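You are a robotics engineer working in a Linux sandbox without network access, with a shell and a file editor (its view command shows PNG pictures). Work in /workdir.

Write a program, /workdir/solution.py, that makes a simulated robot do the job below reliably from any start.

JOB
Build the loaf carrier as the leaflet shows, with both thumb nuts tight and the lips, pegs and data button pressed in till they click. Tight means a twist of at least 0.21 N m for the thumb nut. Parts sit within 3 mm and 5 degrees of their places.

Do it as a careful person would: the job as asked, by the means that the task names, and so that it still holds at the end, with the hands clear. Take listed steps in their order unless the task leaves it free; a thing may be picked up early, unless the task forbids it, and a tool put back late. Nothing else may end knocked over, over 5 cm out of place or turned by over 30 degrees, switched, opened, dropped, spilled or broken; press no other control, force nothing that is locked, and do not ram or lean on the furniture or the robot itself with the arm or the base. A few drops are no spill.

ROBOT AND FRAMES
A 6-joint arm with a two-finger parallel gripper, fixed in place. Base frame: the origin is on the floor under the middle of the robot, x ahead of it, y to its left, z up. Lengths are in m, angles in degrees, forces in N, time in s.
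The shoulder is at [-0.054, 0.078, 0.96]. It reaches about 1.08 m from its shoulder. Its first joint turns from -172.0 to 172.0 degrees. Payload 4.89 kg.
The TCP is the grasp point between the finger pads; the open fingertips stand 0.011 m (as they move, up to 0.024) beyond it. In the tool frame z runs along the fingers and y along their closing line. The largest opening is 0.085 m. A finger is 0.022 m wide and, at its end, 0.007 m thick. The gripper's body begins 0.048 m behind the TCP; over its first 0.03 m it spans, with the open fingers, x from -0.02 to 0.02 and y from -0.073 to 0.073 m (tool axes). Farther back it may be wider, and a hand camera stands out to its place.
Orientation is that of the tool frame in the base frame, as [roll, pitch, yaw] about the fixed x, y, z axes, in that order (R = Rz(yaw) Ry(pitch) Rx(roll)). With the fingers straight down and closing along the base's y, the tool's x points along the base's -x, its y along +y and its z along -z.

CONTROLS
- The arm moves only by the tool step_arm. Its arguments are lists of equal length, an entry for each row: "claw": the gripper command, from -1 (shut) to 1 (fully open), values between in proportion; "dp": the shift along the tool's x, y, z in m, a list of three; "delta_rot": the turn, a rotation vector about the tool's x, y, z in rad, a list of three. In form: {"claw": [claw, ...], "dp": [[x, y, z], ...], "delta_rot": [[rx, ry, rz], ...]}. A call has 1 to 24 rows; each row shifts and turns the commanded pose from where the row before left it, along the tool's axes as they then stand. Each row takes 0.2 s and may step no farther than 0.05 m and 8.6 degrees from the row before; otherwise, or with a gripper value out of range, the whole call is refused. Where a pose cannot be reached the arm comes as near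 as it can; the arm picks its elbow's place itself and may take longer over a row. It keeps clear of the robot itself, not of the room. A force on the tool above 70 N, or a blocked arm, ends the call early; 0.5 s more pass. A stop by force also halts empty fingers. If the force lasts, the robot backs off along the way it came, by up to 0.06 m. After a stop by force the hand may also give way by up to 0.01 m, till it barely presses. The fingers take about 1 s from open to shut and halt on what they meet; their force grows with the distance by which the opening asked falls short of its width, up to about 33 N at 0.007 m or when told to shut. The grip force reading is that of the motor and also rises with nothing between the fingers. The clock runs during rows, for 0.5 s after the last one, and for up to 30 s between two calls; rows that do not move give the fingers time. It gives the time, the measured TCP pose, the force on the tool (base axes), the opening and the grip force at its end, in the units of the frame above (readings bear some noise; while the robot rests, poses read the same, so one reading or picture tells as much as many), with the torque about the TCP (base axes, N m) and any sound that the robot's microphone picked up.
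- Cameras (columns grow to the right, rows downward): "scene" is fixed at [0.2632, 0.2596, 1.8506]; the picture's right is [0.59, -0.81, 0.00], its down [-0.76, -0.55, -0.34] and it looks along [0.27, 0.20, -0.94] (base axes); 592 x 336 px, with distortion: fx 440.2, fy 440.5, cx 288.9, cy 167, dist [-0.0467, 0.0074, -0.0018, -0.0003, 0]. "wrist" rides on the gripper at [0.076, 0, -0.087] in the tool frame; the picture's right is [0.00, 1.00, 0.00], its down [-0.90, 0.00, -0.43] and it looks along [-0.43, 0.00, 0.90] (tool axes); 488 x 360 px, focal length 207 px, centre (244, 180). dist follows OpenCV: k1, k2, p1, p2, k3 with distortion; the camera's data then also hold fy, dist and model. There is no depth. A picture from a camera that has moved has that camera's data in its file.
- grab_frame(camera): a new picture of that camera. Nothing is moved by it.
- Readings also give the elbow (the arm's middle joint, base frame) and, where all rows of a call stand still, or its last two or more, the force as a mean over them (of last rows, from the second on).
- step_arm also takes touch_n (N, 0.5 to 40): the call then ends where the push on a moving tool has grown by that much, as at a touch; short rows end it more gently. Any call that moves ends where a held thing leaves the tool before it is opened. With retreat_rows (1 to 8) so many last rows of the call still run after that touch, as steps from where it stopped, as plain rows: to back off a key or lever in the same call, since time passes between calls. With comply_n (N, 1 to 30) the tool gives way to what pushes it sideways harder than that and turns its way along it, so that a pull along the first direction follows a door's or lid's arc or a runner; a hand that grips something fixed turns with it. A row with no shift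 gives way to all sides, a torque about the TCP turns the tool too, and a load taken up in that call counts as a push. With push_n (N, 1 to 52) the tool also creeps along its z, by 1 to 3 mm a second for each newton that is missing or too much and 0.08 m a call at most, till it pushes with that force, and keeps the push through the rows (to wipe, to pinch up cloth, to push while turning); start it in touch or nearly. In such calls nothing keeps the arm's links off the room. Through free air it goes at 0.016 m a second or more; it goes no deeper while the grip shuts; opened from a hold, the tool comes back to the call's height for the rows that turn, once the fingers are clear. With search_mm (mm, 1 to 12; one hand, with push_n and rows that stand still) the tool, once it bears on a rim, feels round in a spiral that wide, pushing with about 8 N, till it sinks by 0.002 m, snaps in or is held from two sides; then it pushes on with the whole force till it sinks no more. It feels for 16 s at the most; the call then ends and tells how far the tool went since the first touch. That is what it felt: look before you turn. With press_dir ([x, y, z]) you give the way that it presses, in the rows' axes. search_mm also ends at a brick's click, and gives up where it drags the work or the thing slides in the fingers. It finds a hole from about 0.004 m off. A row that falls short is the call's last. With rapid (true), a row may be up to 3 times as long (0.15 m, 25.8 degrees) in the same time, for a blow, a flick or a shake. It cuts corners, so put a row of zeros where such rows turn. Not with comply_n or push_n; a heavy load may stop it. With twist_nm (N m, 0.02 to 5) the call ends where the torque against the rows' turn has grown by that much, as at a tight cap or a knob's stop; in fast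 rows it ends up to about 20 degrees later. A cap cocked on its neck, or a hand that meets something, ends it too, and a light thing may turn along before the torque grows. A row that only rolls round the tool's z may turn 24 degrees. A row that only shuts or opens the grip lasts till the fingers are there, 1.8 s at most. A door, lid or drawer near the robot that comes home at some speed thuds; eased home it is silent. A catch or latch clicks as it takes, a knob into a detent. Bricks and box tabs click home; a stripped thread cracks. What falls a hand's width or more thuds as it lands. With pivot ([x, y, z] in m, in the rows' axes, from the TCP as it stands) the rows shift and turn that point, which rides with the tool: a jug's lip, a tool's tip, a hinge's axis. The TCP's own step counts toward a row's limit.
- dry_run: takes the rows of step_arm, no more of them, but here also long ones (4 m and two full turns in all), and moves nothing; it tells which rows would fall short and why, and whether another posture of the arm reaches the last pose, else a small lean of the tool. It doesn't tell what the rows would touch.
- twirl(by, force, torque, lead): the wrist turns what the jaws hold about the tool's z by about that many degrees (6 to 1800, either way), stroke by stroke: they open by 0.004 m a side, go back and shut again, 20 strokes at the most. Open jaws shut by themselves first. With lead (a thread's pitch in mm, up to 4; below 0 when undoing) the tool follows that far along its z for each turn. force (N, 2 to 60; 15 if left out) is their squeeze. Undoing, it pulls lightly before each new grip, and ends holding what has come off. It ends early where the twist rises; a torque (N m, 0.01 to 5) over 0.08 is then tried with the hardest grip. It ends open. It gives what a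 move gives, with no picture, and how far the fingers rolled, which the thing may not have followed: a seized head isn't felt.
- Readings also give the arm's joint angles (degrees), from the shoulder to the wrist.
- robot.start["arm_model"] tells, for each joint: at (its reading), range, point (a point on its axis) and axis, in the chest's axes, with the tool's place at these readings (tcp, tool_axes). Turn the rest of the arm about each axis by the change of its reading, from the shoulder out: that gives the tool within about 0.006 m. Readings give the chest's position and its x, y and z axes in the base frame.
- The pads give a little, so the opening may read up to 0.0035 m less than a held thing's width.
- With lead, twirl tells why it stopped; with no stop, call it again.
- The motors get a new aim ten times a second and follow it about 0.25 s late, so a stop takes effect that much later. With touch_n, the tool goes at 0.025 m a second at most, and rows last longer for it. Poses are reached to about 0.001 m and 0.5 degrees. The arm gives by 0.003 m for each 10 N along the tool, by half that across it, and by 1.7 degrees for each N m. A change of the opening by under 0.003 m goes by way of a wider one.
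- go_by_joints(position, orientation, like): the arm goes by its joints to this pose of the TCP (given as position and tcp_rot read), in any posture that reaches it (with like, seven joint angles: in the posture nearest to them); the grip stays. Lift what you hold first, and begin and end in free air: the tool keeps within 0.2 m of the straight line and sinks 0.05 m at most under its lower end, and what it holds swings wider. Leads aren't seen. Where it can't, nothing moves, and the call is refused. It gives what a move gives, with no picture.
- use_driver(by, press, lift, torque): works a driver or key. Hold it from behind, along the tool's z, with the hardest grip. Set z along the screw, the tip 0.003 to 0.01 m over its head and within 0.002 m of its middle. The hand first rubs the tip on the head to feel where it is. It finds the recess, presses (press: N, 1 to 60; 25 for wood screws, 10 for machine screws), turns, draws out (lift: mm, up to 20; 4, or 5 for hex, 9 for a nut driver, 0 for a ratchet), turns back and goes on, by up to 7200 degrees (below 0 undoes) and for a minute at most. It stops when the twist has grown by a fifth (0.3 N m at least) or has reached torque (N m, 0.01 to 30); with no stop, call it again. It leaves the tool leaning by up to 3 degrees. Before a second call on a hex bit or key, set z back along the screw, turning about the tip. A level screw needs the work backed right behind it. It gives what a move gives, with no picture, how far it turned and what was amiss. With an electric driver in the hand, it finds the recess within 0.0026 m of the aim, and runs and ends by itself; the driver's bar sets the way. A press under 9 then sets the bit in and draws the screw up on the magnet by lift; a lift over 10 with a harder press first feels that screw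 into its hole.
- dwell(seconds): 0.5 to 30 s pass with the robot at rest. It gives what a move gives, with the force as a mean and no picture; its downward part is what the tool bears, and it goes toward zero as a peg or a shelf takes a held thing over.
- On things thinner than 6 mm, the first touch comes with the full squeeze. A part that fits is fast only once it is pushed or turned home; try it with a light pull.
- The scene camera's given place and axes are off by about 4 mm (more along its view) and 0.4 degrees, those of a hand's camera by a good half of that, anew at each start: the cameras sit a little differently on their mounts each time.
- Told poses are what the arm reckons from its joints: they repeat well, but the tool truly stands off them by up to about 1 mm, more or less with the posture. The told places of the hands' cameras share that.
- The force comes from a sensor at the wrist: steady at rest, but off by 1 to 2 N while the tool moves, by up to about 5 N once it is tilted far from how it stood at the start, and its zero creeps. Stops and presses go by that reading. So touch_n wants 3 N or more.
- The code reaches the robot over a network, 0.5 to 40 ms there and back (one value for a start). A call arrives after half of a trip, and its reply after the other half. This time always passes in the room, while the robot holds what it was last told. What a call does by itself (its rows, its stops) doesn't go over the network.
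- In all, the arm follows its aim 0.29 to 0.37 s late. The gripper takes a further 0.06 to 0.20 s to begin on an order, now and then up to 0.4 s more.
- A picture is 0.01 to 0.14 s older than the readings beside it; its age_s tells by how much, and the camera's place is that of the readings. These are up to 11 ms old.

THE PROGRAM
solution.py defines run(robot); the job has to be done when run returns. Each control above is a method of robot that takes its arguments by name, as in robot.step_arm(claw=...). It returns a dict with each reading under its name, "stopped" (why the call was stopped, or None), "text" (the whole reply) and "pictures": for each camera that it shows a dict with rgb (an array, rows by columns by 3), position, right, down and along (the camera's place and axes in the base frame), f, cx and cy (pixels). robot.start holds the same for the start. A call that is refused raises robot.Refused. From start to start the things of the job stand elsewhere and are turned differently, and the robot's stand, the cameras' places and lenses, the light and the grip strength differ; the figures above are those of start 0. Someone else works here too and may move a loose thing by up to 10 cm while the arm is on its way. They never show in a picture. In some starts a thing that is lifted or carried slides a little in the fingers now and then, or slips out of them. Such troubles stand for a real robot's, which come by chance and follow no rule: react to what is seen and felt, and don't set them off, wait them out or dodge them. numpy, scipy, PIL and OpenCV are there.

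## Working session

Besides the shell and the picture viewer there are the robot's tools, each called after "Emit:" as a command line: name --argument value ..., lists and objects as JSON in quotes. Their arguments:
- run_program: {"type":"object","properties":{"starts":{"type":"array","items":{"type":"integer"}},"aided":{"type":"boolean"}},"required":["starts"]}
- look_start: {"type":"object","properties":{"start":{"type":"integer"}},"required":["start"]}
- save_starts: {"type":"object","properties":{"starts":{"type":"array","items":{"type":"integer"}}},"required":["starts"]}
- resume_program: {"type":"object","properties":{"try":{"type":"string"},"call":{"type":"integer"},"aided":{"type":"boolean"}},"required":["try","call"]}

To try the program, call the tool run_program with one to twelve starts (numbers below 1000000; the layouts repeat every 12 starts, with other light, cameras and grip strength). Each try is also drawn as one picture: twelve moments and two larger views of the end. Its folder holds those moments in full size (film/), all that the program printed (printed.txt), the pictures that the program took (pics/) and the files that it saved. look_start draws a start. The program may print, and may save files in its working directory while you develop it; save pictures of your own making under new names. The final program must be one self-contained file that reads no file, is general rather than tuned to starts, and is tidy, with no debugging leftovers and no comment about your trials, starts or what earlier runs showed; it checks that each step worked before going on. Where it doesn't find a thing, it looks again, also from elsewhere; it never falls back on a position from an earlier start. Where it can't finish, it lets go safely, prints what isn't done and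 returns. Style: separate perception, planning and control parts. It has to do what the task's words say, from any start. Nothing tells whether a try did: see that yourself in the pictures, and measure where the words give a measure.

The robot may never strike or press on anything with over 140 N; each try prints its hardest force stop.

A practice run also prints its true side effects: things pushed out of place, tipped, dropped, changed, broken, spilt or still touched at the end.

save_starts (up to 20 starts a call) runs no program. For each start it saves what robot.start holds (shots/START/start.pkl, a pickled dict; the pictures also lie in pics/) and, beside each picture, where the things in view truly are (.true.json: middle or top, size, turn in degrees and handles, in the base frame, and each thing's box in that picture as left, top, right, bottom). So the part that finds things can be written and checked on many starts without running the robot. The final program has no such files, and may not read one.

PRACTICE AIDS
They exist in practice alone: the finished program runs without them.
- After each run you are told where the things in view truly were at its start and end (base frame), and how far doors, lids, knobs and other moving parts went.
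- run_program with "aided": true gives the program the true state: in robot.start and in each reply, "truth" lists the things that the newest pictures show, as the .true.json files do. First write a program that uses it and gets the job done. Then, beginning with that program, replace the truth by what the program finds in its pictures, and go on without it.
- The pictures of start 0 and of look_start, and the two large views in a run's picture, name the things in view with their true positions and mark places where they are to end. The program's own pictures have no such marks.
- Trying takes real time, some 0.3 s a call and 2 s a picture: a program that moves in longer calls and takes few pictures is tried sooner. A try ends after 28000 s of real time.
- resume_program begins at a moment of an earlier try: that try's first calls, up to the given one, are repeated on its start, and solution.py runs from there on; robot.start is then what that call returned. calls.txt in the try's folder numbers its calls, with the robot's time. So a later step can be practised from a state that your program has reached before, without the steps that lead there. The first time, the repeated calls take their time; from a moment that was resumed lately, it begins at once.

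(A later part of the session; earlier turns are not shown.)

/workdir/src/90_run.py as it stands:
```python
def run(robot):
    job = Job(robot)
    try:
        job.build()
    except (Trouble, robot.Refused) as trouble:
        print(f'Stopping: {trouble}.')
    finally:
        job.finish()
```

View /workdir/runs/017_start6/film.png

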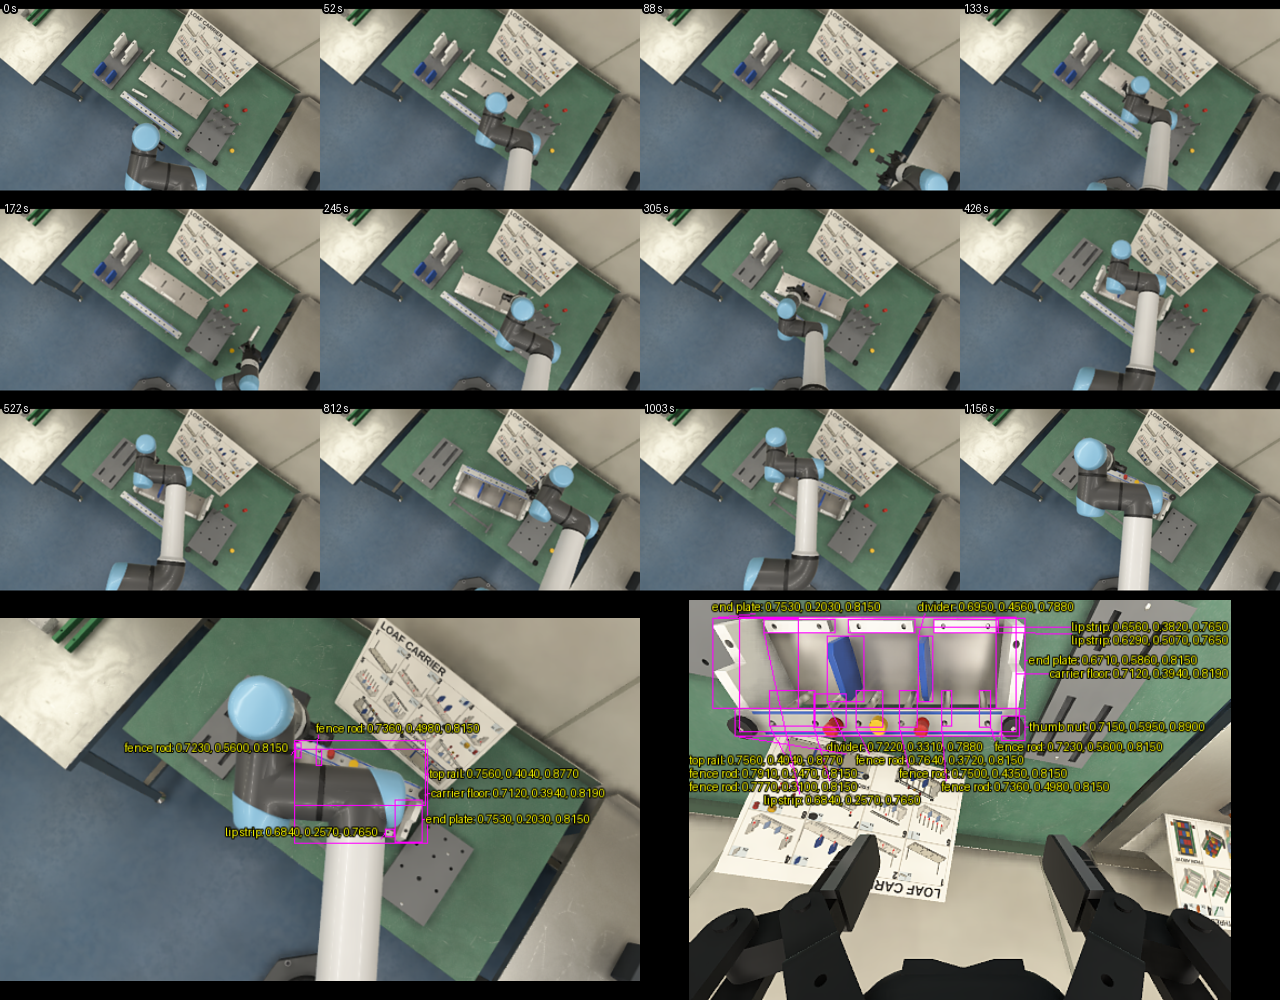

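```bash
cd /workdir; cat > seg.sh <<'EOF'
#!/bin/sh
# seg.sh run from to : the log between two call numbers, shortened
awk -v a=$2 -v b=$3 '/^  #[0-9]+ /{n=substr($1,2)+0} n>=a && n<=b' runs/$1/printed.txt | grep -v " pic$" | sed -E 's/stopped in row //; s/TRUE-believed/TB/; s/touch_n/tn/; s/step_/s/; s/, / /g; s/  +/ /g' | cut -c1-${4:-170}
EOF
chmod +x seg.sh; ./seg.sh 017_start9 137 166; echo ...;  ./seg.sh 017_start9 214 283
```

```text
 floor 0.73 floor [581.4 120. 756.3] [ 0. -0. 0.2] m0.00 TB [-0.3 -0. 0.2] yaw -90.0 tilt 0
 height 0.0 divider [577.1 184. 756.3] [ 0. -0. 0.2] m0.74 TB [-0.1 -0. 0.2] yaw -90.0 tilt 0
== t271 #137 CARRY divider [440. 509.9 756. ] [-0. 0. -0.2] m0.69 -> floor cost 0.1 lean 0 open 26
 #138 t275 s16 [440.3 509.8 870. ] [-179.8 -0.3 179.7] F[0.3 -0.2 0.5] T[0.01 0.07 0.01] w25.8 
 track divider [439.8 510.4 755.9] [-0. -0. 0.3] m0.67 TB [ 0.2 -0.4 -0.4] yaw -90.0 tilt 0
 #140 t276 s2 [439.4 510.6 859. ] [-179.8 -0.3 -179.8] F[0.0 0.6 0.5] T[-0.07 0.02 0.02] w25.8 
 #141 t278 s7 tn=8 [439.9 510.5 824.2] [-179.8 -0.3 -179.8] F[-0.2 0.4 0.8] T[-0.06 -0.02 0.04] w25.8 
 #142 t279 s1 [439.9 510.5 824.2] [-179.8 -0.3 -179.8] F[-0.2 -0.3 0.7] T[0.01 -0.04 0.02] w9.9 
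 #143 t281 s6 [439.9 510.6 842.4] [-179.8 -0.3 -179.8] F[-0.6 -0.3 -1.3] T[0.05 -0.07 0.0] w9.9 
 was divider(hand) [-0.3 0. 68.3] [-180. 0.3 180. ] m0.67
 hand slid=False divider(hand) [-1.1 0.1 68.3] [ 179.9 0.9 -179.8] m0.68 TB [-0.5 -0.5 -0.6] yaw -90.0 tilt 0
 #145 t287 s23 [577.2 55.2 855.3] [179.8 -1.1 -179.7] F[0.3 -0.1 -0.6] T[0.01 0.07 0.01] w9.9 
 was divider(hand) [-1.1 0.1 68.3] [ 179.9 0.9 -179.8] m0.68
 hand slid=False divider(hand) [-4. 0.2 68.2] [ 179.9 4.1 -179.8] m0.67 TB [-1.4 -0.5 -4.7] yaw -90.0 tilt 1
 floor 0.74 floor [581.2 119.9 756.3] [ 0. -0. 0.2] m0.00 TB [-0.2 0.1 0.2] yaw -90.0 tilt 0
 #147 t288 s3 [578. 55.2 855.1] [179.8 -4.3 -179.7] F[-0.5 0.1 -0.5] T[-0.03 -0.06 0.0] w9.9 
 was divider(hand) [-4. 0.2 68.2] [ 179.9 4.1 -179.8] m0.67
 hand slid=False divider(hand) [-4.8 0.2 68.3] [ 179.9 4.6 -179.8] m0.68 TB [-2.7 -0.4 -4.6] yaw -90.0 tilt 4
 floor 0.74 floor [581.3 120.1 756.3] [ 0. -0. 0.2] m0.00 TB [-0.3 -0.1 0.2] yaw -90.0 tilt 0
 #149 t290 s3 [577.9 55.7 839.4] [179.9 -5.1 -179.7] F[0.2 0.3 0.0] T[-0.03 0.03 0.05] w9.9 
 #150 t291 s2 [577.6 55.6 840.3] [179.8 -4.4 -179.7] F[0.2 1.0 -1.0] T[-0.13 0.04 0.03] w9.9 
 lined [ 0.5 0.2 -0.5] 0.19
 #151 t293 s11 tn=7 [577.9 55.6 838.7] [179.8 -4.4 -179.7] F[-0.2 0.2 0.8] T[-0.03 0.06 -0.01] w9.9 4: touch 
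 left 13.9
 #152 t294 s11 tn=10 [578.5 55.6 838.4] [179.8 -4.7 -179.7] F[0.9 0.4 0.7] T[-0.08 0.03 0.04] w9.9 5: touch 
 left 13.6
 #153 t295 s1 [577.9 55.6 840. ] [179.8 -4.2 -179.7] F[-0.1 0.3 -0.5] T[-0.05 0.0 0.01] w9.9 
 #154 t296 s1 [576.8 55.4 839.7] [179.8 -4.3 -179.7] F[0.3 0.2 -1.1] T[-0.02 0.05 0.02] w9.9 
 #155 t297 s11 tn=7 [577. 55.5 838.8] [179.8 -4.3 -179.7] F[-0.2 0.5 0.5] T[-0.05 0.11 0.01] w9.9 4: touch 
 left 14.0
 #156 t298 s11 tn=10 [577.2 55.5 838.7] [179.8 -4.4 -179.7] F[0.0 0.4 0.4] T[-0.07 0.06 0.01] w9.9 4: touch 
 left 13.9
 #157 t299 s1 [577. 55.7 839.5] [179.8 -4.3 -179.7] F[0.1 0.5 -1.4] T[-0.08 0.06 0.01] w9.9 
 #158 t300 s1 [579.8 55.4 839.8] [179.8 -4.3 -179.7] F[0.0 0.5 -0.8] T[-0.07 0.0 0.03] w9.9 
 #159 t302 s11 tn=7 [580.2 55.5 838.7] [179.8 -4.5 -179.7] F[0.3 0.2 0.2] T[-0.03 0.0 0.02] w9.9 4: touch 
 left 13.9
 #160 t303 s11 tn=10 [580.7 55.4 838.6] [179.8 -4.6 -179.7] F[-0.3 -0.1 1.5] T[0.02 0.02 0.01] w9.9 5: touch 
 left 13.8
 #161 t304 s1 [580.3 55.6 839.3] [179.8 -4.5 -179.7] F[-0.2 0.1 -1.1] T[-0.01 -0.02 0.03] w9.9 
 #162 t305 s1 [577.8 56.2 839.1] [-179.9 -4.4 -179.8] F[0.8 -1.6 -0.6] T[-0.21 -0.03 -0.03] w9.9 
 #163 t306 s11 tn=7 [577.6 56. 838.6] [-180.0 -4.5 -179.8] F[0.5 -0.6 0.3] T[-0.2 -0.01 0.0] w9.9 4: touch 
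 left 13.8
 #164 t308 s11 tn=10 [577.6 56.4 838.5] [-179.9 -4.7 -179.8] F[1.0 0.0 1.0] T[-0.04 0.09 0.0] w9.9 4: touch 
 left 13.7
 #165 t308 s1 [577.2 56.3 839.2] [-179.9 -4.5 -179.4] F[0.0 -2.4 -1.9] T[-0.22 0.15 -0.06] w9.9 
 #166 t309 s1 [577.5 54.2 839.9] [179.6 -4.3 -179.2] F[0.4 1.5 -1.0] T[0.05 0.03 0.03] w9.9 
...
 found 
 #215 t378 s17 [577.8 55.6 855.2] [180.0 -4.8 -179.3] F[-0.3 0.5 0.0] T[-0.05 -0.03 0.01] w9.9 
 was divider(hand) [-4.8 0.2 68.3] [ 179.9 4.6 -179.8] m0.68
 hand slid=True divider(hand) [-4.2 0.3 80.3] [ 179.9 2. -179.8] m0.78 TB [-2. -0.5 2.6] yaw -89.0 tilt 4
 floor 0.73 floor [581.2 119.7 756.4] [ 0. -0. 0.2] m0.00 TB [-0.2 0.3 0.1] yaw -90.0 tilt 0
 #217 t380 s4 [576.2 54.7 867.2] [179.8 -2.3 -179.3] F[-0.4 0.8 -1.1] T[-0.11 -0.03 0.0] w9.9 
 was divider(hand) [-4.2 0.3 80.3] [ 179.9 2. -179.8] m0.78
 hand slid=False divider(hand) [-4.4 0.3 80.4] [ 180. 1.9 -179.9] m0.81 TB [-2.7 -0.2 2.7] yaw -89.0 tilt 2
 floor 0.74 floor [581.1 119.7 756.4] [ 0. -0. 0.2] m0.00 TB [-0.1 0.3 0.1] yaw -90.0 tilt 0
 #219 t381 s3 [575.7 55. 851.3] [-179.9 -2.0 -179.8] F[-0.1 0.3 0.2] T[-0.02 -0.03 0.01] w9.9 
 #220 t382 s2 [575.8 55. 851.4] [-179.9 -2.0 -179.8] F[-0.7 -0.2 0.7] T[0.06 -0.09 0.01] w9.9 
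 lined [-0.3 0.3 0.5] 0.21
 #221 t384 s11 tn=7 [576.1 54.9 845.3] [-179.9 -2.1 -179.8] F[-0.1 0.7 1.2] T[-0.06 0.1 0.03] w9.9 7: touch 
 left 8.4
 #222 t386 s8 tn=10 [576.3 54.9 845.2] [-179.9 -2.3 -179.7] F[0.5 0.4 1.5] T[-0.04 0.06 0.04] w9.9 5: touch 
 left 8.3
 #223 t387 s2 [575.9 55.5 851.8] [179.7 -2.0 -179.7] F[0.1 0.4 -1.0] T[-0.05 0.05 -0.01] w9.9 
 #224 t388 s1 [574.3 55.3 851.5] [179.7 -1.9 -179.7] F[-0.3 0.3 -1.0] T[-0.02 -0.02 -0.02] w9.9 
 #225 t390 s11 tn=7 [574.7 55.2 845.5] [179.7 -2.0 -179.7] F[-0.7 0.8 1.2] T[-0.1 0.01 0.02] w9.9 7: touch 
 left 8.6
 #226 t391 s8 tn=10 [574.8 55.1 845.5] [179.7 -2.0 -179.7] F[0.0 0.6 1.2] T[-0.06 0.07 0.02] w9.9 4: touch 
 left 8.6
 #227 t392 s2 [574.2 55. 851.7] [179.7 -2.0 -179.7] F[0.1 0.1 -1.4] T[0.0 0.03 0.0] w9.9 
 #228 t393 s1 [577.2 55. 851.3] [179.7 -2.0 -179.7] F[-0.5 -0.3 -1.0] T[0.05 -0.03 0.0] w9.9 
 #229 t395 s11 tn=7 [577.3 55. 845.4] [179.7 -2.0 -179.7] F[-0.5 1.0 1.5] T[-0.13 0.03 0.03] w9.9 7: touch 
 left 8.5
 #230 t396 s8 tn=10 [577.8 55. 845.3] [179.7 -2.3 -179.7] F[0.5 0.3 0.8] T[-0.06 0.01 0.02] w9.9 4: touch 
 left 8.4
 #231 t397 s2 [577.4 55. 851.8] [-179.9 -2.0 -179.7] F[-0.3 0.3 -0.2] T[-0.06 -0.02 -0.02] w9.9 
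 #232 t398 s1 [575.3 57.1 852.3] [-179.9 -2.0 -179.7] F[-0.5 -0.3 -0.8] T[0.04 -0.09 0.0] w9.9 
 #233 t400 s11 tn=7 [575.8 56.5 845.2] [-179.9 -2.0 -179.7] F[0.6 -0.3 0.6] T[-0.04 0.11 0.04] w9.9 7: touch 
 left 8.3
 #234 t401 s8 tn=10 [576. 56.4 845.2] [-179.9 -2.1 -179.7] F[0.0 0.3 1.9] T[-0.04 0.13 0.02] w9.9 4: touch 
 left 8.3
 #235 t402 s2 [575.5 56.8 851.8] [-180.0 -2.0 -179.7] F[-0.5 0.3 -1.3] T[-0.05 -0.07 -0.01] w9.9 
 #236 t403 s1 [575.7 53.9 852.1] [-180.0 -2.0 -179.7] F[-0.1 0.7 -1.0] T[-0.09 0.01 0.0] w9.9 
 #237 t405 s11 tn=7 [575.9 54.4 845.3] [179.8 -2.0 -179.6] F[1.0 0.6 0.9] T[-0.05 0.12 0.05] w9.9 7: touch 
 left 8.4
 #238 t407 s8 tn=10 [575.8 54.3 845.3] [179.8 -2.0 -179.6] F[-0.1 1.0 1.2] T[-0.06 0.01 0.03] w9.9 4: touch 
 left 8.4
 #239 t408 s2 [575.2 53.7 851.7] [179.8 -2.0 -179.6] F[-0.3 0.6 -1.1] T[-0.08 -0.01 0.02] w9.9 
 #240 t409 s1 [577.4 56. 851.5] [179.8 -2.0 -179.6] F[-0.6 0.3 -0.9] T[-0.03 -0.07 0.01] w9.9 
 #241 t411 s11 tn=7 [578.1 56. 835.6] [-180.0 -1.7 -179.7] F[0.7 -1.1 0.5] T[-0.05 -0.1 -0.03] w9.9 11: touch 
 left -1.3
 #242 t412 s1 [577.8 56.7 835.8] [179.6 -2.1 -179.7] F[0.1 0.1 0.3] T[0.01 0.04 0.01] w17.9 
 #243 t414 s6 [578.8 56.8 880.7] [179.6 -2.1 -179.7] F[-0.1 -0.4 0.0] T[0.06 0.02 -0.02] w17.9 
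 floor 0.73 floor [581.3 120.1 756.4] [ 0. -0. 0.2] m0.00 TB [-0.3 -0.1 0.1] yaw -90.0 tilt 0
 height -0.6 divider [577.5 56. 756.4] [ 0. -0. 0.2] m0.72 TB [ 0.5 -0. 0.1] yaw -90.0 tilt 0
== t414 #244 CARRY end plate [609.6 430.2 743.9] [ 0. -0. 0.] m0.00 -> floor cost 0.1 lean 0 open 32
 #245 t419 s17 [616.9 430.3 890.9] [-179.7 0.2 -179.8] F[-0.4 0.0 0.2] T[0.01 -0.02 0.0] w31.9 
 track end plate [610.2 430.7 743.9] [ 0. -0. 0.] m0.86 TB [-0.2 -0.7 0.1] yaw -90.0 tilt 0
 #247 t420 s1 [619.6 430.7 882.5] [179.9 -0.2 -179.8] F[-0.7 1.0 -0.1] T[-0.13 -0.08 0.04] w31.9 
 #248 t422 s7 tn=8 [619.5 430.4 847.7] [179.9 -0.2 -179.8] F[-0.4 0.6 0.7] T[-0.09 -0.04 0.03] w31.9 
 #249 t423 s1 [619.5 430.4 847.8] [179.9 -0.2 -179.8] F[0.1 0.5 0.5] T[-0.08 0.03 0.03] w16.0 
 #250 t425 s6 [619.1 430.6 866.1] [179.9 -0.2 -179.8] F[-0.2 0.3 -3.4] T[-0.04 -0.02 -0.01] w16.0 
 was end plate(hand) [ 8.9 0. 104. ] [-180. 0.2 180. ] m0.86
 hand slid=False end plate(hand) [ 9.2 -0. 103.9] [ 179.7 0.1 -179.9] m0.85 TB [-0.8 0.1 -0.4] yaw -90.0 tilt 0
 #252 t429 s14 [ 590.4 315.5 1021.2] [179.9 -0.2 -179.8] F[-0.1 0.6 -2.0] T[-0.1 0.04 0.03] w16.0 
 was end plate(hand) [ 9.2 -0. 103.9] [ 179.7 0.1 -179.9] m0.85
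 hand slid=False end plate(hand) [ 8.6 -0. 104.1] [ 179.7 0.7 -179.9] m0.83 TB [ 0.1 0.1 -0.4] yaw -90.0 tilt 0
 floor 0.81 floor [580.8 119.7 756.4] [ 0. -0. 0.1] m0.00 TB [0.3 0.3 0.1] yaw -90.0 tilt 0
 #254 t431 s3 [ 590.2 315.4 1005. ] [179.5 -0.5 -179.8] F[0.4 -0.1 -2.1] T[0.0 0.08 0.0] w16.0 
 #255 t432 s2 [ 590.2 315.5 1005. ] [179.9 -0.8 -179.8] F[0.8 0.2 -2.5] T[-0.03 0.13 0.02] w16.0 
 lined [-0.1 -0.3 0.4] 0.27
 #256 t435 s11 tn=7 [590.4 315. 985.4] [179.8 -0.7 -179.8] F[0.8 0.7 -0.4] T[-0.02 0.03 0.04] w16.0 
 left 125.0
 #257 t436 s21 tn=8 [590.3 315. 985.4] [179.9 -0.7 -179.8] F[0.6 0.4 -2.2] T[0.0 -0.07 0.02] w16.0 3: touch 
 left 125.0
 #258 t437 s22 tn=11 [590.2 315.1 985.3] [179.9 -0.6 -179.8] F[0.3 0.2 -1.1] T[0.01 -0.21 0.0] w16.0 3: touch 
 left 124.9
 #259 t438 s21 tn=14 [590.1 315.1 985.3] [179.9 -0.6 -179.8] F[1.3 0.6 -1.7] T[-0.07 -0.18 0.03] w16.0 3: touch 
 left 124.9
 #260 t439 s21 tn=18 [589.7 315.2 984.9] [179.9 -0.8 -179.9] F[0.4 0.4 -1.1] T[-0.05 -0.05 0.02] w16.0 4: touch 
 left 124.5
 #261 t441 s5 [ 589.7 315.3 1021. ] [179.9 -0.9 -179.9] F[0.2 -0.1 -2.5] T[0.04 0.04 -0.01] w16.0 
Setback: the end plate jams on its tie rod.
 #262 t442 s3 [ 589.8 315.3 1020.9] [179.9 -0.9 -179.9] F[-0.3 0.3 -2.9] T[-0.04 -0.04 -0.02] w16.0 
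== t442 #262 REVIEW [580. 316. 756.]
== t442 #262 LOCATE_FLOOR
 #263 t445 s11 [566.6 239.6 943. ] [180.0 18.8 -179.8] F[-0.8 -0.9 -2.4] T[0.12 0.0 0.03] w16.0 
 #265 t449 s14 [566.7 -0.5 943.3] [179.9 18.9 -179.8] F[-0.8 -0.5 -2.0] T[0.07 0.02 0.03] w16.0 
 #267 t452 s10 [646.8 119.7 991.7] [179.8 -5.9 180.0] F[0.0 0.2 -2.4] T[-0.03 -0.02 0.01] w16.0 
 floor 0.74 floor [580.8 120. 756.4] [ 0. -0. 0.2] m0.00 TB [0.2 0. 0.1] yaw -90.0 tilt 0
 #269 t456 s11 [ 644.6 299.9 1041.4] [-179.7 -6.2 166.3] F[0.1 0.3 -2.8] T[-0.04 0.01 0.03] w16.0 
 #271 t460 s17 [580.8 318.3 944.6] [179.9 13.9 -103.7] F[0.5 0.7 -2.0] T[-0.15 0.12 -0.01] w16.0 
 #273 t463 s8 [573.4 375. 895.1] [179.8 -3.1 -83.6] F[-0.5 0.3 -2.7] T[0.01 -0.04 0.02] w16.0 
 found 
 #275 t472 s23 [ 590.1 315.4 1021.5] [179.9 -0.8 -179.4] F[0.1 0.5 -2.6] T[-0.06 0.03 0.0] w16.0 
 was end plate(hand) [ 8.6 -0. 104.1] [ 179.7 0.7 -179.9] m0.83
 hand slid=False end plate(hand) [ 8.6 0. 104.1] [ 179.7 0.7 -180. ] m0.84 TB [-0.2 -0.7 0.2] yaw -89.0 tilt 0
 floor 0.81 floor [581. 119.7 756.4] [ 0. -0. 0.1] m0.00 TB [-0. 0.3 0.1] yaw -90.0 tilt 0
 #277 t474 s3 [ 590.4 315.8 1005.7] [179.9 -0.8 -179.9] F[-0.7 1.0 -2.6] T[-0.11 -0.09 0.01] w16.0 
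 #278 t475 s2 [ 590.1 314.8 1005.1] [179.4 -0.7 -179.9] F[-0.4 0.6 -2.5] T[-0.09 -0.05 0.03] w16.0 
 lined [0.3 0.3 0.3] 0.29
 #279 t478 s11 tn=7 [590.4 315.2 986. ] [179.4 -0.8 -179.9] F[-0.3 0.2 -2.1] T[-0.06 -0.05 0.03] w16.0 
 left 125.6
 #280 t482 s21 tn=8 [590.7 315.6 880.4] [179.5 -0.8 -179.9] F[0.3 -0.1 -2.5] T[0.0 0.05 0.02] w16.0 
 left 20.0
 #281 t486 s13 tn=7 [590.7 315.7 860.8] [179.5 -0.8 -179.9] F[-0.1 -0.4 -2.0] T[-0.08 0.01 0.06] w16.0 13: touch 
 left 0.4
 #282 t487 s1 [590. 316.3 861. ] [179.5 -0.8 -179.9] F[0.5 0.3 0.1] T[-0.02 0.09 0.0] w24.3 
 #283 t489 s6 [590.9 315.7 905.6] [179.5 -0.8 -179.9] F[0.4 0.1 -0.6] T[-0.02 0.06 0.0] w24.3 
```

```bash
cd /workdir && ls && wc -l src/* && cat build.sh
```

```text
ba.py
build.sh
build0.sh
core.py
dev.py
devrun.py
dims.py
dv.py
e1.py
e2.py
e3.py
e4.py
e5.py
e6.py
exp.py
fake.py
kin.py
lab.py
labbuild.sh
lg.sh
lib0.py
m9.npy
mosaic.py
oracle.txt
pfit.py
pics
rect.py
runs
seg.sh
shots
small.py
solution.py
src
start0
t1.py
t10.py
t11.py
t12.py
t13.py
t14.py
t2.py
t3.py
t4.py
t5.py
t6.py
t7.py
t8.py
t9.py
v
x9.npy
    13 src/00_head.py
   267 src/10_geometry.py
   225 src/20_parts.py
   309 src/30_fit.py
   351 src/40_find.py
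   231 src/45_scene.py
   205 src/50_reach.py
   230 src/60_grasps.py
   194 src/65_strategy.py
   108 src/70_arm.py
   390 src/75_hand.py
   233 src/80_job.py
     8 src/90_run.py
  2764 total
#!/bin/sh
cd /workdir
cat src/[0-8]*.py > core.py
cat src/[0-8]*.py ${1:-src/90_run.py} > solution.py
```

```bash
cd /workdir && cat src/00_head.py src/10_geometry.py src/20_parts.py
```

```text
"""Builds the loaf carrier."""

import copy
import itertools
from collections import namedtuple
from functools import cached_property, lru_cache

import cv2
import numpy as np
from scipy import ndimage
from scipy.spatial import cKDTree
from scipy.spatial.transform import Rotation

# ======================================================================
# Geometry: frames and solids
# ======================================================================

X, Y, Z = np.eye(3)


def unit(v):
    v = np.asarray(v, float)
    return v / np.maximum(np.linalg.norm(v, axis=-1, keepdims=True), 1e-12)


def turn(axis, degrees):
    return Rotation.from_rotvec(unit(axis) * np.radians(degrees)).as_matrix()


def pose(p=(0, 0, 0), R=None):
    T = np.eye(4)
    T[:3, 3] = p
    if R is not None:
        T[:3, :3] = R
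    return T


def inverse(T):
    return pose(-T[:3, :3].T @ T[:3, 3], T[:3, :3].T)


def apply(T, points):
    return np.asarray(points, float) @ T[:3, :3].T + T[:3, 3]


def shifted(T, by):
    return pose(T[:3, 3] + by, T[:3, :3])


def turned(T, axis, degrees, about=None):
    """T turned about an axis through a point (its own origin by default)."""
    about = T[:3, 3] if about is None else np.asarray(about, float)
    R = turn(axis, degrees)
    return pose(about + R @ (T[:3, 3] - about), R @ T[:3, :3])


def angle_between(a, b):
    return float(np.degrees(np.arccos(np.clip(unit(a) @ unit(b), -1, 1))))


def rotation_between(a, b):
    """The smallest rotation that takes direction a to direction b."""
    axis = np.cross(unit(a), unit(b))
    if np.linalg.norm(axis) < 1e-9:
        axis = np.cross(a, X if abs(unit(a)[0]) < 0.9 else Z)
    return turn(axis, angle_between(a, b))


def gap(A, B):
    """Distance (m) and angle (degrees) between two poses."""
    angle = Rotation.from_matrix(A[:3, :3].T @ B[:3, :3]).magnitude()
    return float(np.linalg.norm(A[:3, 3] - B[:3, 3])), float(np.degrees(angle))


def blend(A, B, s):
    spin = Rotation.from_matrix(A[:3, :3].T @ B[:3, :3]).as_rotvec()
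    return pose(A[:3, 3] + s * (B[:3, 3] - A[:3, 3]),
                A[:3, :3] @ Rotation.from_rotvec(s * spin).as_matrix())


def heading(v):
    return float(np.degrees(np.arctan2(v[1], v[0])))


def tilt(T):
    return angle_between(T[:3, 2], Z)


def wrap(degrees, period=360.0):
    return (degrees + period / 2) % period - period / 2


class Solids:
    """A set of boxes and upright cylinders, each in a frame of its own."""

    def __init__(self, frames=(), halves=(), rounds=()):
        self.frames = np.array(frames, float).reshape(-1, 4, 4)
        self.halves = np.array(halves, float).reshape(-1, 3)
        self.rounds = np.array(rounds, bool).reshape(-1)

    def __len__(self):
        return len(self.rounds)

    @staticmethod
    def join(sets):
        sets = list(sets) or [Solids()]
        return Solids(np.concatenate([s.frames for s in sets]),
                      np.concatenate([s.halves for s in sets]),
                      np.concatenate([s.rounds for s in sets]))

    def moved(self, T):
        return Solids(T @ self.frames, self.halves, self.rounds)

    def grown(self, by):
        return Solids(self.frames, np.maximum(self.halves + by, 1e-5), self.rounds)

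    def subset(self, keep):
        return Solids(self.frames[keep], self.halves[keep], self.rounds[keep])

    def near(self, point, radius):
        return self.subset(self.distances([point])[:, 0] < radius)

    def _local(self, points):
        offsets = np.asarray(points, float)[None] - self.frames[:, None, :3, 3]
        return offsets @ self.frames[:, :3, :3]

    def distances(self, points):
        """Signed distance from each solid (rows) to each point (columns)."""
        q = np.abs(self._local(points))
        d = q - self.halves[:, None]
        r = self.rounds
        d[r, :, 0] = np.hypot(q[r, :, 0], q[r, :, 1]) - self.halves[r, None, 0]
        d[r, :, 1] = -1.0
        outside = np.maximum(d, 0)
        return np.sqrt(np.einsum('spk,spk->sp', outside, outside)) + np.minimum(d.max(axis=2), 0)

    def distance(self, points):
        if not len(self):
            return np.full(len(points), 1.0)
        return self.distances(points).min(axis=0)

    def hide(self, eye, points):
        """Tells for each point whether a solid lies between it and the eye."""
        if not len(self) or not len(points):
            return np.zeros(len(points), bool)
        o = self._local([eye])
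        d = self._local(points) - o
        d[np.abs(d) < 1e-12] = 1e-12
        h = self.halves[:, None]
        a, b = (-h - o) / d, (h - o) / d
        enter, leave = np.minimum(a, b), np.maximum(a, b)
        r = self.rounds
        qa = (d[r, :, :2] ** 2).sum(axis=2)
        qb = (d[r, :, :2] * o[r, :, :2]).sum(axis=2)
        qc = (o[r, :, :2] ** 2).sum(axis=2) - h[r, :, 0] ** 2
        disc = qb ** 2 - qa * qc
        root = np.sqrt(np.maximum(disc, 0))
        enter[r, :, 0] = np.where(disc > 0, (-qb - root) / qa, 2.0)
        leave[r, :, 0] = (-qb + root) / qa
        enter, leave = enter.max(axis=2), leave.min(axis=2)
        return ((enter < leave) & (enter < 1) & (leave > 0)).any(axis=0)

    def skin(self, spacing):
        """Points spread over the surfaces."""
        out = []
        for T, h, is_round in zip(self.frames, self.halves, self.rounds):
            ticks = [np.linspace(-e, e, int(np.ceil(2 * e / spacing)) + 1) for e in h]
            grid = np.stack(np.meshgrid(*ticks, indexing='ij'), -1).reshape(-1, 3)
            grid = grid[(np.abs(np.abs(grid) - h) < 1e-9).any(axis=1)]
            if is_round:
                reach = np.abs(grid[:, :2]).max(axis=1, keepdims=True)
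                grid[:, :2] = unit(grid[:, :2]) * reach
            out.append(apply(T, grid))
        return np.concatenate(out)


class Shape:
    """A rigid part: solids for contact and occlusion, edges for fitting it to pictures."""

    SPACING = 0.003

    def __init__(self):
        self.solids = Solids()
        self.points = np.zeros((0, 3))
        self.tangents = np.zeros((0, 3))
        self.inward = np.zeros((0, 3))      # on a hole's rim: the way into the hole
        self.tubes = []

    def _edges(self, points, tangents, inward=0.0):
        self.points = np.vstack([self.points, points])
        self.tangents = np.vstack([self.tangents, np.broadcast_to(tangents, points.shape)])
        self.inward = np.vstack([self.inward, np.broadcast_to(inward, points.shape)])
        return self

    def solid(self, T, half, is_round=False):
        self.solids = Solids.join([self.solids, Solids([T], [half], [is_round])])
        return self

    def block(self, low, high):
        low, high = np.array(low, float), np.array(high, float)
        return self.solid(pose((low + high) / 2), np.abs(high - low) / 2)

    def line(self, a, b, spacing=None):
        a, b = np.array(a, float), np.array(b, float)
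        n = max(2, int(round(np.linalg.norm(b - a) / (spacing or self.SPACING))))
        s = (np.arange(n) + 1.0) / (n + 1)
        return self._edges(a + s[:, None] * (b - a), unit(b - a))

    def loop(self, corners, spacing=None):
        for a, b in zip(corners, np.roll(corners, -1, axis=0)):
            self.line(a, b, spacing)
        return self

    def prism(self, corners, depth, spacing=None):
        corners = np.array(corners, float)
        self.loop(corners, spacing).loop(corners + depth, spacing)
        for c in corners:
            self.line(c, c + depth, spacing)
        return self

    def box(self, low, high, spacing=None):
        (a, b, c), (d, e, f) = low, high
        self.prism([(a, b, c), (d, b, c), (d, e, c), (a, e, c)], (0, 0, f - c), spacing)
        return self.block(low, high)

    def circle(self, x, y, z, r, hole=False):
        n = int(np.clip(2 * np.pi * r / 0.002, 14, 40))
        a = (np.arange(n) + 0.5) * 2 * np.pi / n
        out = np.stack([np.cos(a), np.sin(a), 0 * a], 1)
        return self._edges((x, y, z) + r * out, np.cross(Z, out), -out if hole else 0.0)

    def hole(self, x, y, z, r):
        return self.circle(x, y, z, r, hole=True)

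    def cylinder(self, x, y, z0, z1, r, rims=(True, True)):
        for z, shown in zip((z0, z1), rims):
            if shown:
                self.circle(x, y, z, r)
        self.tubes.append((x, y, z0, z1, r))
        return self.solid(pose((x, y, (z0 + z1) / 2)), (r, r, (z1 - z0) / 2), True)

    def add(self, other, T):
        """Takes in another shape that stands upright at T."""
        self.solids = Solids.join([self.solids, other.solids.moved(T)])
        self.tubes += [(*apply(T, (x, y, z0)), z1 + T[2, 3], r) for x, y, z0, z1, r in other.tubes]
        R = T[:3, :3].T
        return self._edges(apply(T, other.points), other.tangents @ R, other.inward @ R)

    @cached_property
    def skin(self):
        return self.solids.skin(0.005)

    @cached_property
    def middle(self):
        return np.mean(self.extent(np.eye(3)), axis=0)

    def extent(self, R):
        """The lowest and highest coordinates of the shape, turned by R."""
        points = self.skin @ R.T
        return points.min(axis=0), points.max(axis=0)

    def outline(self, eye):
        """Edge points, tangents and hole directions as seen from an eye in the part's frame."""
        points, tangents, inward = [self.points], [self.tangents], [self.inward]
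        for x, y, z0, z1, r in self.tubes:
            away = eye[:2] - (x, y)
            far = np.linalg.norm(away)
            if far < 1.5 * r:
                continue
            n = max(2, int(round((z1 - z0) / self.SPACING)))
            heights = z0 + (z1 - z0) * (np.arange(n) + 1.0) / (n + 1)
            for side in (-1, 1):
                a = np.arctan2(away[1], away[0]) + side * np.arccos(r / far)
                points.append(np.stack([np.full(n, x + r * np.cos(a)),
                                        np.full(n, y + r * np.sin(a)), heights], 1))
                tangents.append(np.tile(Z, (n, 1)))
                inward.append(np.zeros((n, 3)))
        return np.vstack(points), np.vstack(tangents), np.vstack(inward)


# ======================================================================
# Parts: their shapes and their places on the carrier floor
# ======================================================================
# The floor's frame lies in the middle of its top face, x toward the fence, z up.

BENCH_Z = 0.74
PLATE = 0.016                       # thickness of the floor and of the racks
REST_HEIGHT = 0.012
FENCE_X, LIP_X, SLOT_X, DOWEL_X = 0.046, -0.057, -0.004, -0.044
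END_Y, SLOT_Y, LIP_Y, PIN_Y = 0.196, 0.064, 0.128, 0.034
ROD_YS = (0.16, 0.096, 0.032, -0.032, -0.096, -0.16)
RAIL_Z, RAIL_TOP, TIE_TOP = 0.116, 0.124, 0.141
PIN_HEIGHT, DOWEL_HEIGHT, TIP_LENGTH, STUB = 0.011, 0.016, 0.011, 0.007
NUT_BOSS, NUT_HEIGHT = 0.007, 0.019
PITCH = 1.25                        # mm


def floor_shape():
    s = Shape().box((-0.066, -0.204, -PLATE), (0.066, 0.204, 0), 0.006)
    for y in ROD_YS:
        s.hole(FENCE_X, y, 0, 0.0042)
    for side in (-1, 1):
        s.loop([(SLOT_X + a * 0.0254, side * SLOT_Y + b * 0.0054, 0)
                for a, b in ((-1, -1), (1, -1), (1, 1), (-1, 1))])
        s.cylinder(FENCE_X, side * END_Y, 0, TIE_TOP, 0.004, rims=(False, True))
        s.cylinder(DOWEL_X, side * END_Y, 0, DOWEL_HEIGHT, 0.003, rims=(False, True))
        for y in (-LIP_Y, 0, LIP_Y):
            s.cylinder(LIP_X, y + side * PIN_Y, 0, PIN_HEIGHT, 0.0025, rims=(False, False))
    return s


def lip_shape():
    s = Shape().box((-0.007, -0.048, 0), (0.007, 0.048, 0.016))
    for y, z in itertools.product((-PIN_Y, PIN_Y), (0, 0.016)):
        s.hole(0, y, z, 0.0027)
    return s


def divider_shape():
    half = [(0.025, -0.011), (0.025, 0), (0.04, 0), (0.04, 0.062), (0.028, 0.074)]
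    corners = half + [(-x, z) for x, z in reversed(half)]
    s = Shape().prism([(x, -0.005, z) for x, z in corners], (0, 0.01, 0))
    s.block((-0.04, -0.005, 0), (0.04, 0.005, 0.062))
    s.block((-0.028, -0.005, -0.0), (0.028, 0.005, 0.074))
    s.block((-0.025, -0.005, -0.011), (0.025, 0.005, 0.001))
    for side in (-1, 1):
        s.solid(pose((side * 0.028, 0, 0.062), turn(Y, 45)), (0.00848, 0.005, 0.00848))
    return s


def end_plate_shape():
    corners = [(-0.066, 0), (0.066, 0), (0.066, 0.116), (-0.022, 0.116), (-0.022, 0.076),
               (-0.066, 0.076)]
    s = Shape().prism([(x, -0.008, z) for x, z in corners], (0, 0.016, 0))
    s.block((-0.066, -0.008, 0), (0.066, 0.008, 0.076))
    s.block((-0.022, -0.008, 0), (0.066, 0.008, 0.116))
    for z in (0, 0.116):
        s.hole(FENCE_X, 0, z, 0.0044)
    for z in (0, 0.076):
        s.hole(DOWEL_X, 0, z, 0.0034)
    return s


def rod_shape():
    s = Shape().cylinder(0, 0, 0, RAIL_Z, 0.006)
    s.cylinder(0, 0, RAIL_Z - 0.001, RAIL_Z + 0.006, 0.004, rims=(False, False))
    s.cylinder(0, 0, -0.006, 0.001, 0.004, rims=(False, False))
    for z in (-TIP_LENGTH, RAIL_Z + TIP_LENGTH):
        s.circle(0, 0, z, 0.0022)
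    return s.solid(pose((0, 0, RAIL_Z / 2)), (0.0022, 0.0022, RAIL_Z / 2 + TIP_LENGTH), True)


def rail_shape():
    s = Shape().box((-0.02, -0.204, 0), (0.02, 0.204, 0.008), 0.006)
    holes = [(y, 0.00465) for y in ROD_YS + (-END_Y, END_Y)]
    for y, r in holes + [(-SLOT_Y, 0.00415), (SLOT_Y, 0.00415), (0, 0.00565)]:
        s.hole(0, y, 0.008, r)
    return s


def nut_shape():
    s = Shape().cylinder(0, 0, NUT_BOSS, NUT_HEIGHT, 0.0158)
    s.cylinder(0, 0, 0, NUT_BOSS + 0.001, 0.008, rims=(True, False))
    return s.hole(0, 0, NUT_HEIGHT, 0.0039).hole(0, 0, 0, 0.0039)


def peg_shape():
    s = Shape().cylinder(0, 0, -STUB, 0.001, 0.003, rims=(False, False))
    s.cylinder(0, 0, 0, 0.004, 0.01).cylinder(0, 0, 0.003, 0.015, 0.0064, rims=(False, False))
    s.cylinder(0, 0, 0.014, 0.025, 0.01).circle(0, 0, 0.028, 0.007)
    return s.solid(pose((0, 0, 0.0265)), (0.007, 0.007, 0.0015), True)


def button_shape():
    s = Shape().cylinder(0, 0, -STUB, 0.001, 0.0045, rims=(False, False))
    s.cylinder(0, 0, 0, 0.0143, 0.012).circle(0, 0, 0.016, 0.0105)
    return s.solid(pose((0, 0, 0.015)), (0.0105, 0.0105, 0.001), True)


def plate_rack_shape():
    return Shape().box((-0.152, -0.075, -PLATE), (0.152, 0.075, 0), 0.006)


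def rod_rack_shape():
    s = Shape().box((-0.13, -0.082, -PLATE), (0.13, 0.082, 0), 0.006)
    return s.hole(-0.03, -0.058, 0, 0.0042).hole(-0.03, 0, 0, 0.0057).hole(-0.03, 0.058, 0, 0.0042)


def rest_shape():
    s = Shape().block((-0.006, -0.125, -0.012), (0.006, 0.125, -0.004))
    for y in (-0.128, 0.128):
        s.box((-0.031, y - 0.005, -0.012), (0.031, y + 0.005, 0))
    return s


def leaflet_shape():
    """The leaflet leans back on a stand; the frame lies in the middle of its lower edge."""
    lean = turn(Y, 30)
    s = Shape().loop([lean @ (0, y, z) for y, z in
                      ((-0.21, 0), (0.21, 0), (0.21, 0.297), (-0.21, 0.297))], 0.01)
    s.solid(pose(lean @ (0.003, 0, 0.1485), lean), (0.003, 0.21, 0.1485))
    return s.block((0.008, -0.21, 0), (0.16, 0.21, 0.005))


SHAPES = {'floor': floor_shape(), 'lip': lip_shape(), 'divider': divider_shape(),
          'end plate': end_plate_shape(), 'rod': rod_shape(), 'rail': rail_shape(),
          'nut': nut_shape(), 'peg': peg_shape(), 'button': button_shape(),
          'plate rack': plate_rack_shape(), 'rod rack': rod_rack_shape(),
          'rest': rest_shape(), 'leaflet': leaflet_shape()}

BENCH = Shape().block((-1, -2, BENCH_Z - 0.5), (2, 2, BENCH_Z)).solids

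STOCK = {'plate rack': [(kind, (x, y, z)) for kind, x, z in
                        (('divider', -0.096, 0), ('end plate', 0.074, -0.012)) for y in (-0.04, 0.04)],
         'rod rack': [('rod', (x, y, 0)) for x in (0.045, 0.105) for y in (-0.058, 0, 0.058)]}
SLOTS = {'plate rack': STOCK['plate rack'] + [('end plate', (-0.078, 0, 0))],
         'rod rack': STOCK['rod rack'] + [('peg', (-0.03, -0.058, 0)), ('peg', (-0.03, 0.058, 0)),
                                          ('button', (-0.03, 0, 0))]}

PLACES = {'lip': [(LIP_X, y, 0) for y in (LIP_Y, 0, -LIP_Y)],
          'divider': [(SLOT_X, y, 0) for y in (SLOT_Y, -SLOT_Y)],
          'end plate': [(0, y, 0) for y in (END_Y, -END_Y)],
          'rod': [(FENCE_X, y, 0) for y in ROD_YS],
          'rail': [(FENCE_X, 0, RAIL_Z)],
          'nut': [(FENCE_X, y, RAIL_TOP) for y in (END_Y, -END_Y)],
          'button': [(FENCE_X, 0, RAIL_TOP)],
          'peg': [(FENCE_X, y, RAIL_TOP) for y in (SLOT_Y, -SLOT_Y)]}

# The height above its place at which a part first meets what it goes into or over.
ENTRY = {'lip': PIN_HEIGHT, 'divider': 0.011, 'end plate': TIE_TOP, 'rod': TIP_LENGTH,
         'rail': TIE_TOP - RAIL_Z, 'nut': TIE_TOP - RAIL_TOP, 'peg': STUB, 'button': STUB}

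STUBBY = ('nut', 'peg', 'button')
ROUND = ('rod',) + STUBBY
SNAPS = ('lip', 'peg', 'button')

# The ways in which a part can rest, as the upward direction in its own frame. They are
# ranked by the number of quarter turns in the hand that it takes to set the part upright.
RESTS = {'lip': [(Z, 0), (Y, 1), (-Y, 1), (X, 2)],
         'divider': [(Z, 0), (Y, 1)],
         'end plate': [(Z, 0), (-X, 1), (Y, 2), (-Y, 2)],
         'rod': [(X, 1)],
         'rail': [(Z, 0)],
         'nut': [(Z, 0), (X, 1), (-X, 1), (-Z, 2)],
         'peg': [(Z, 0), (X, 1), (-X, 1), (-Z, 2)],
         'button': [(Z, 0), (X, 1), (-X, 1), (-Z, 2)]}


def resting(kind, up, point, yaw=0.0, level=BENCH_Z):
    """The pose of a part that rests on a level, with its middle over a point."""
    shape, R = SHAPES[kind], turn(Z, yaw) @ rotation_between(up, Z)
    middle = R @ shape.middle
    return pose((point[0] - middle[0], point[1] - middle[1], level - shape.extent(R)[0][2]), R)


# ---- the hand, in the tool frame --------------------------------------

FULL_OPENING = 0.085
CAMERA_AT = np.array([0.076, 0, -0.087])


def fingertip_z(opening):
    """How far the fingertips stand beyond the TCP; the linkage swings them on an arc."""
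    return 0.011 + np.sqrt(0.0575 ** 2 - (opening / 2 - 0.0057) ** 2) - 0.044


def _bar(shape, a, b, half_x, half_thickness):
    """A flat link between two (y, z) points."""
    a, b = np.array((0, *a)), np.array((0, *b))
    along = unit(b - a)
    shape.solid(pose((a + b) / 2, np.stack([X, np.cross(along, X), along], 1)),
                (half_x, half_thickness, np.linalg.norm(b - a) / 2))


@lru_cache(maxsize=64)
def finger_solids(opening):
    s, tip, y = Shape(), fingertip_z(opening), opening / 2
    shut = 1 - opening / FULL_OPENING
    crank = (0.063 - 0.005 * shut ** 2, -0.088 + 0.024 * shut)
    for k in (-1, 1):
        s.block((-0.011, k * y, tip - 0.0375), (0.011, k * (y + 0.0075), tip))
        s.block((-0.008, k * (y + 0.004), tip - 0.045), (0.008, k * (y + 0.0135), tip - 0.007))
        s.block((-0.014, k * (y + 0.002), tip - 0.055), (0.014, k * (y + 0.031), tip - 0.04))
        _bar(s, (k * 0.013, -0.077), (k * (y + 0.008), tip - 0.044), 0.02, 0.007)
        _bar(s, (k * crank[0], crank[1] - 0.004), (k * (y + 0.025), tip - 0.045), 0.014, 0.007)
        _bar(s, (k * 0.03, -0.083), (k * crank[0], crank[1]), 0.014, 0.008)
    return s.solids


def palm_solids():
    s = Shape().solid(pose((0, 0, -0.125)), (0.038, 0.038, 0.03), True)
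    s.block((-0.031, -0.042, -0.1), (0.031, 0.042, -0.07))
    s.block((-0.02, -0.028, -0.075), (0.02, 0.028, -0.047))
    return s.solids


def camera_solids():
    R = turn(Y, -25.5)
    s = Shape().solid(pose((0.0825, 0, -0.1), R), (0.015, 0.022, 0.015))
    return s.solid(pose((0.058, 0, -0.114), R), (0.025, 0.012, 0.005)).solids


PALM, CAMERA_BODY = palm_solids(), camera_solids()
```

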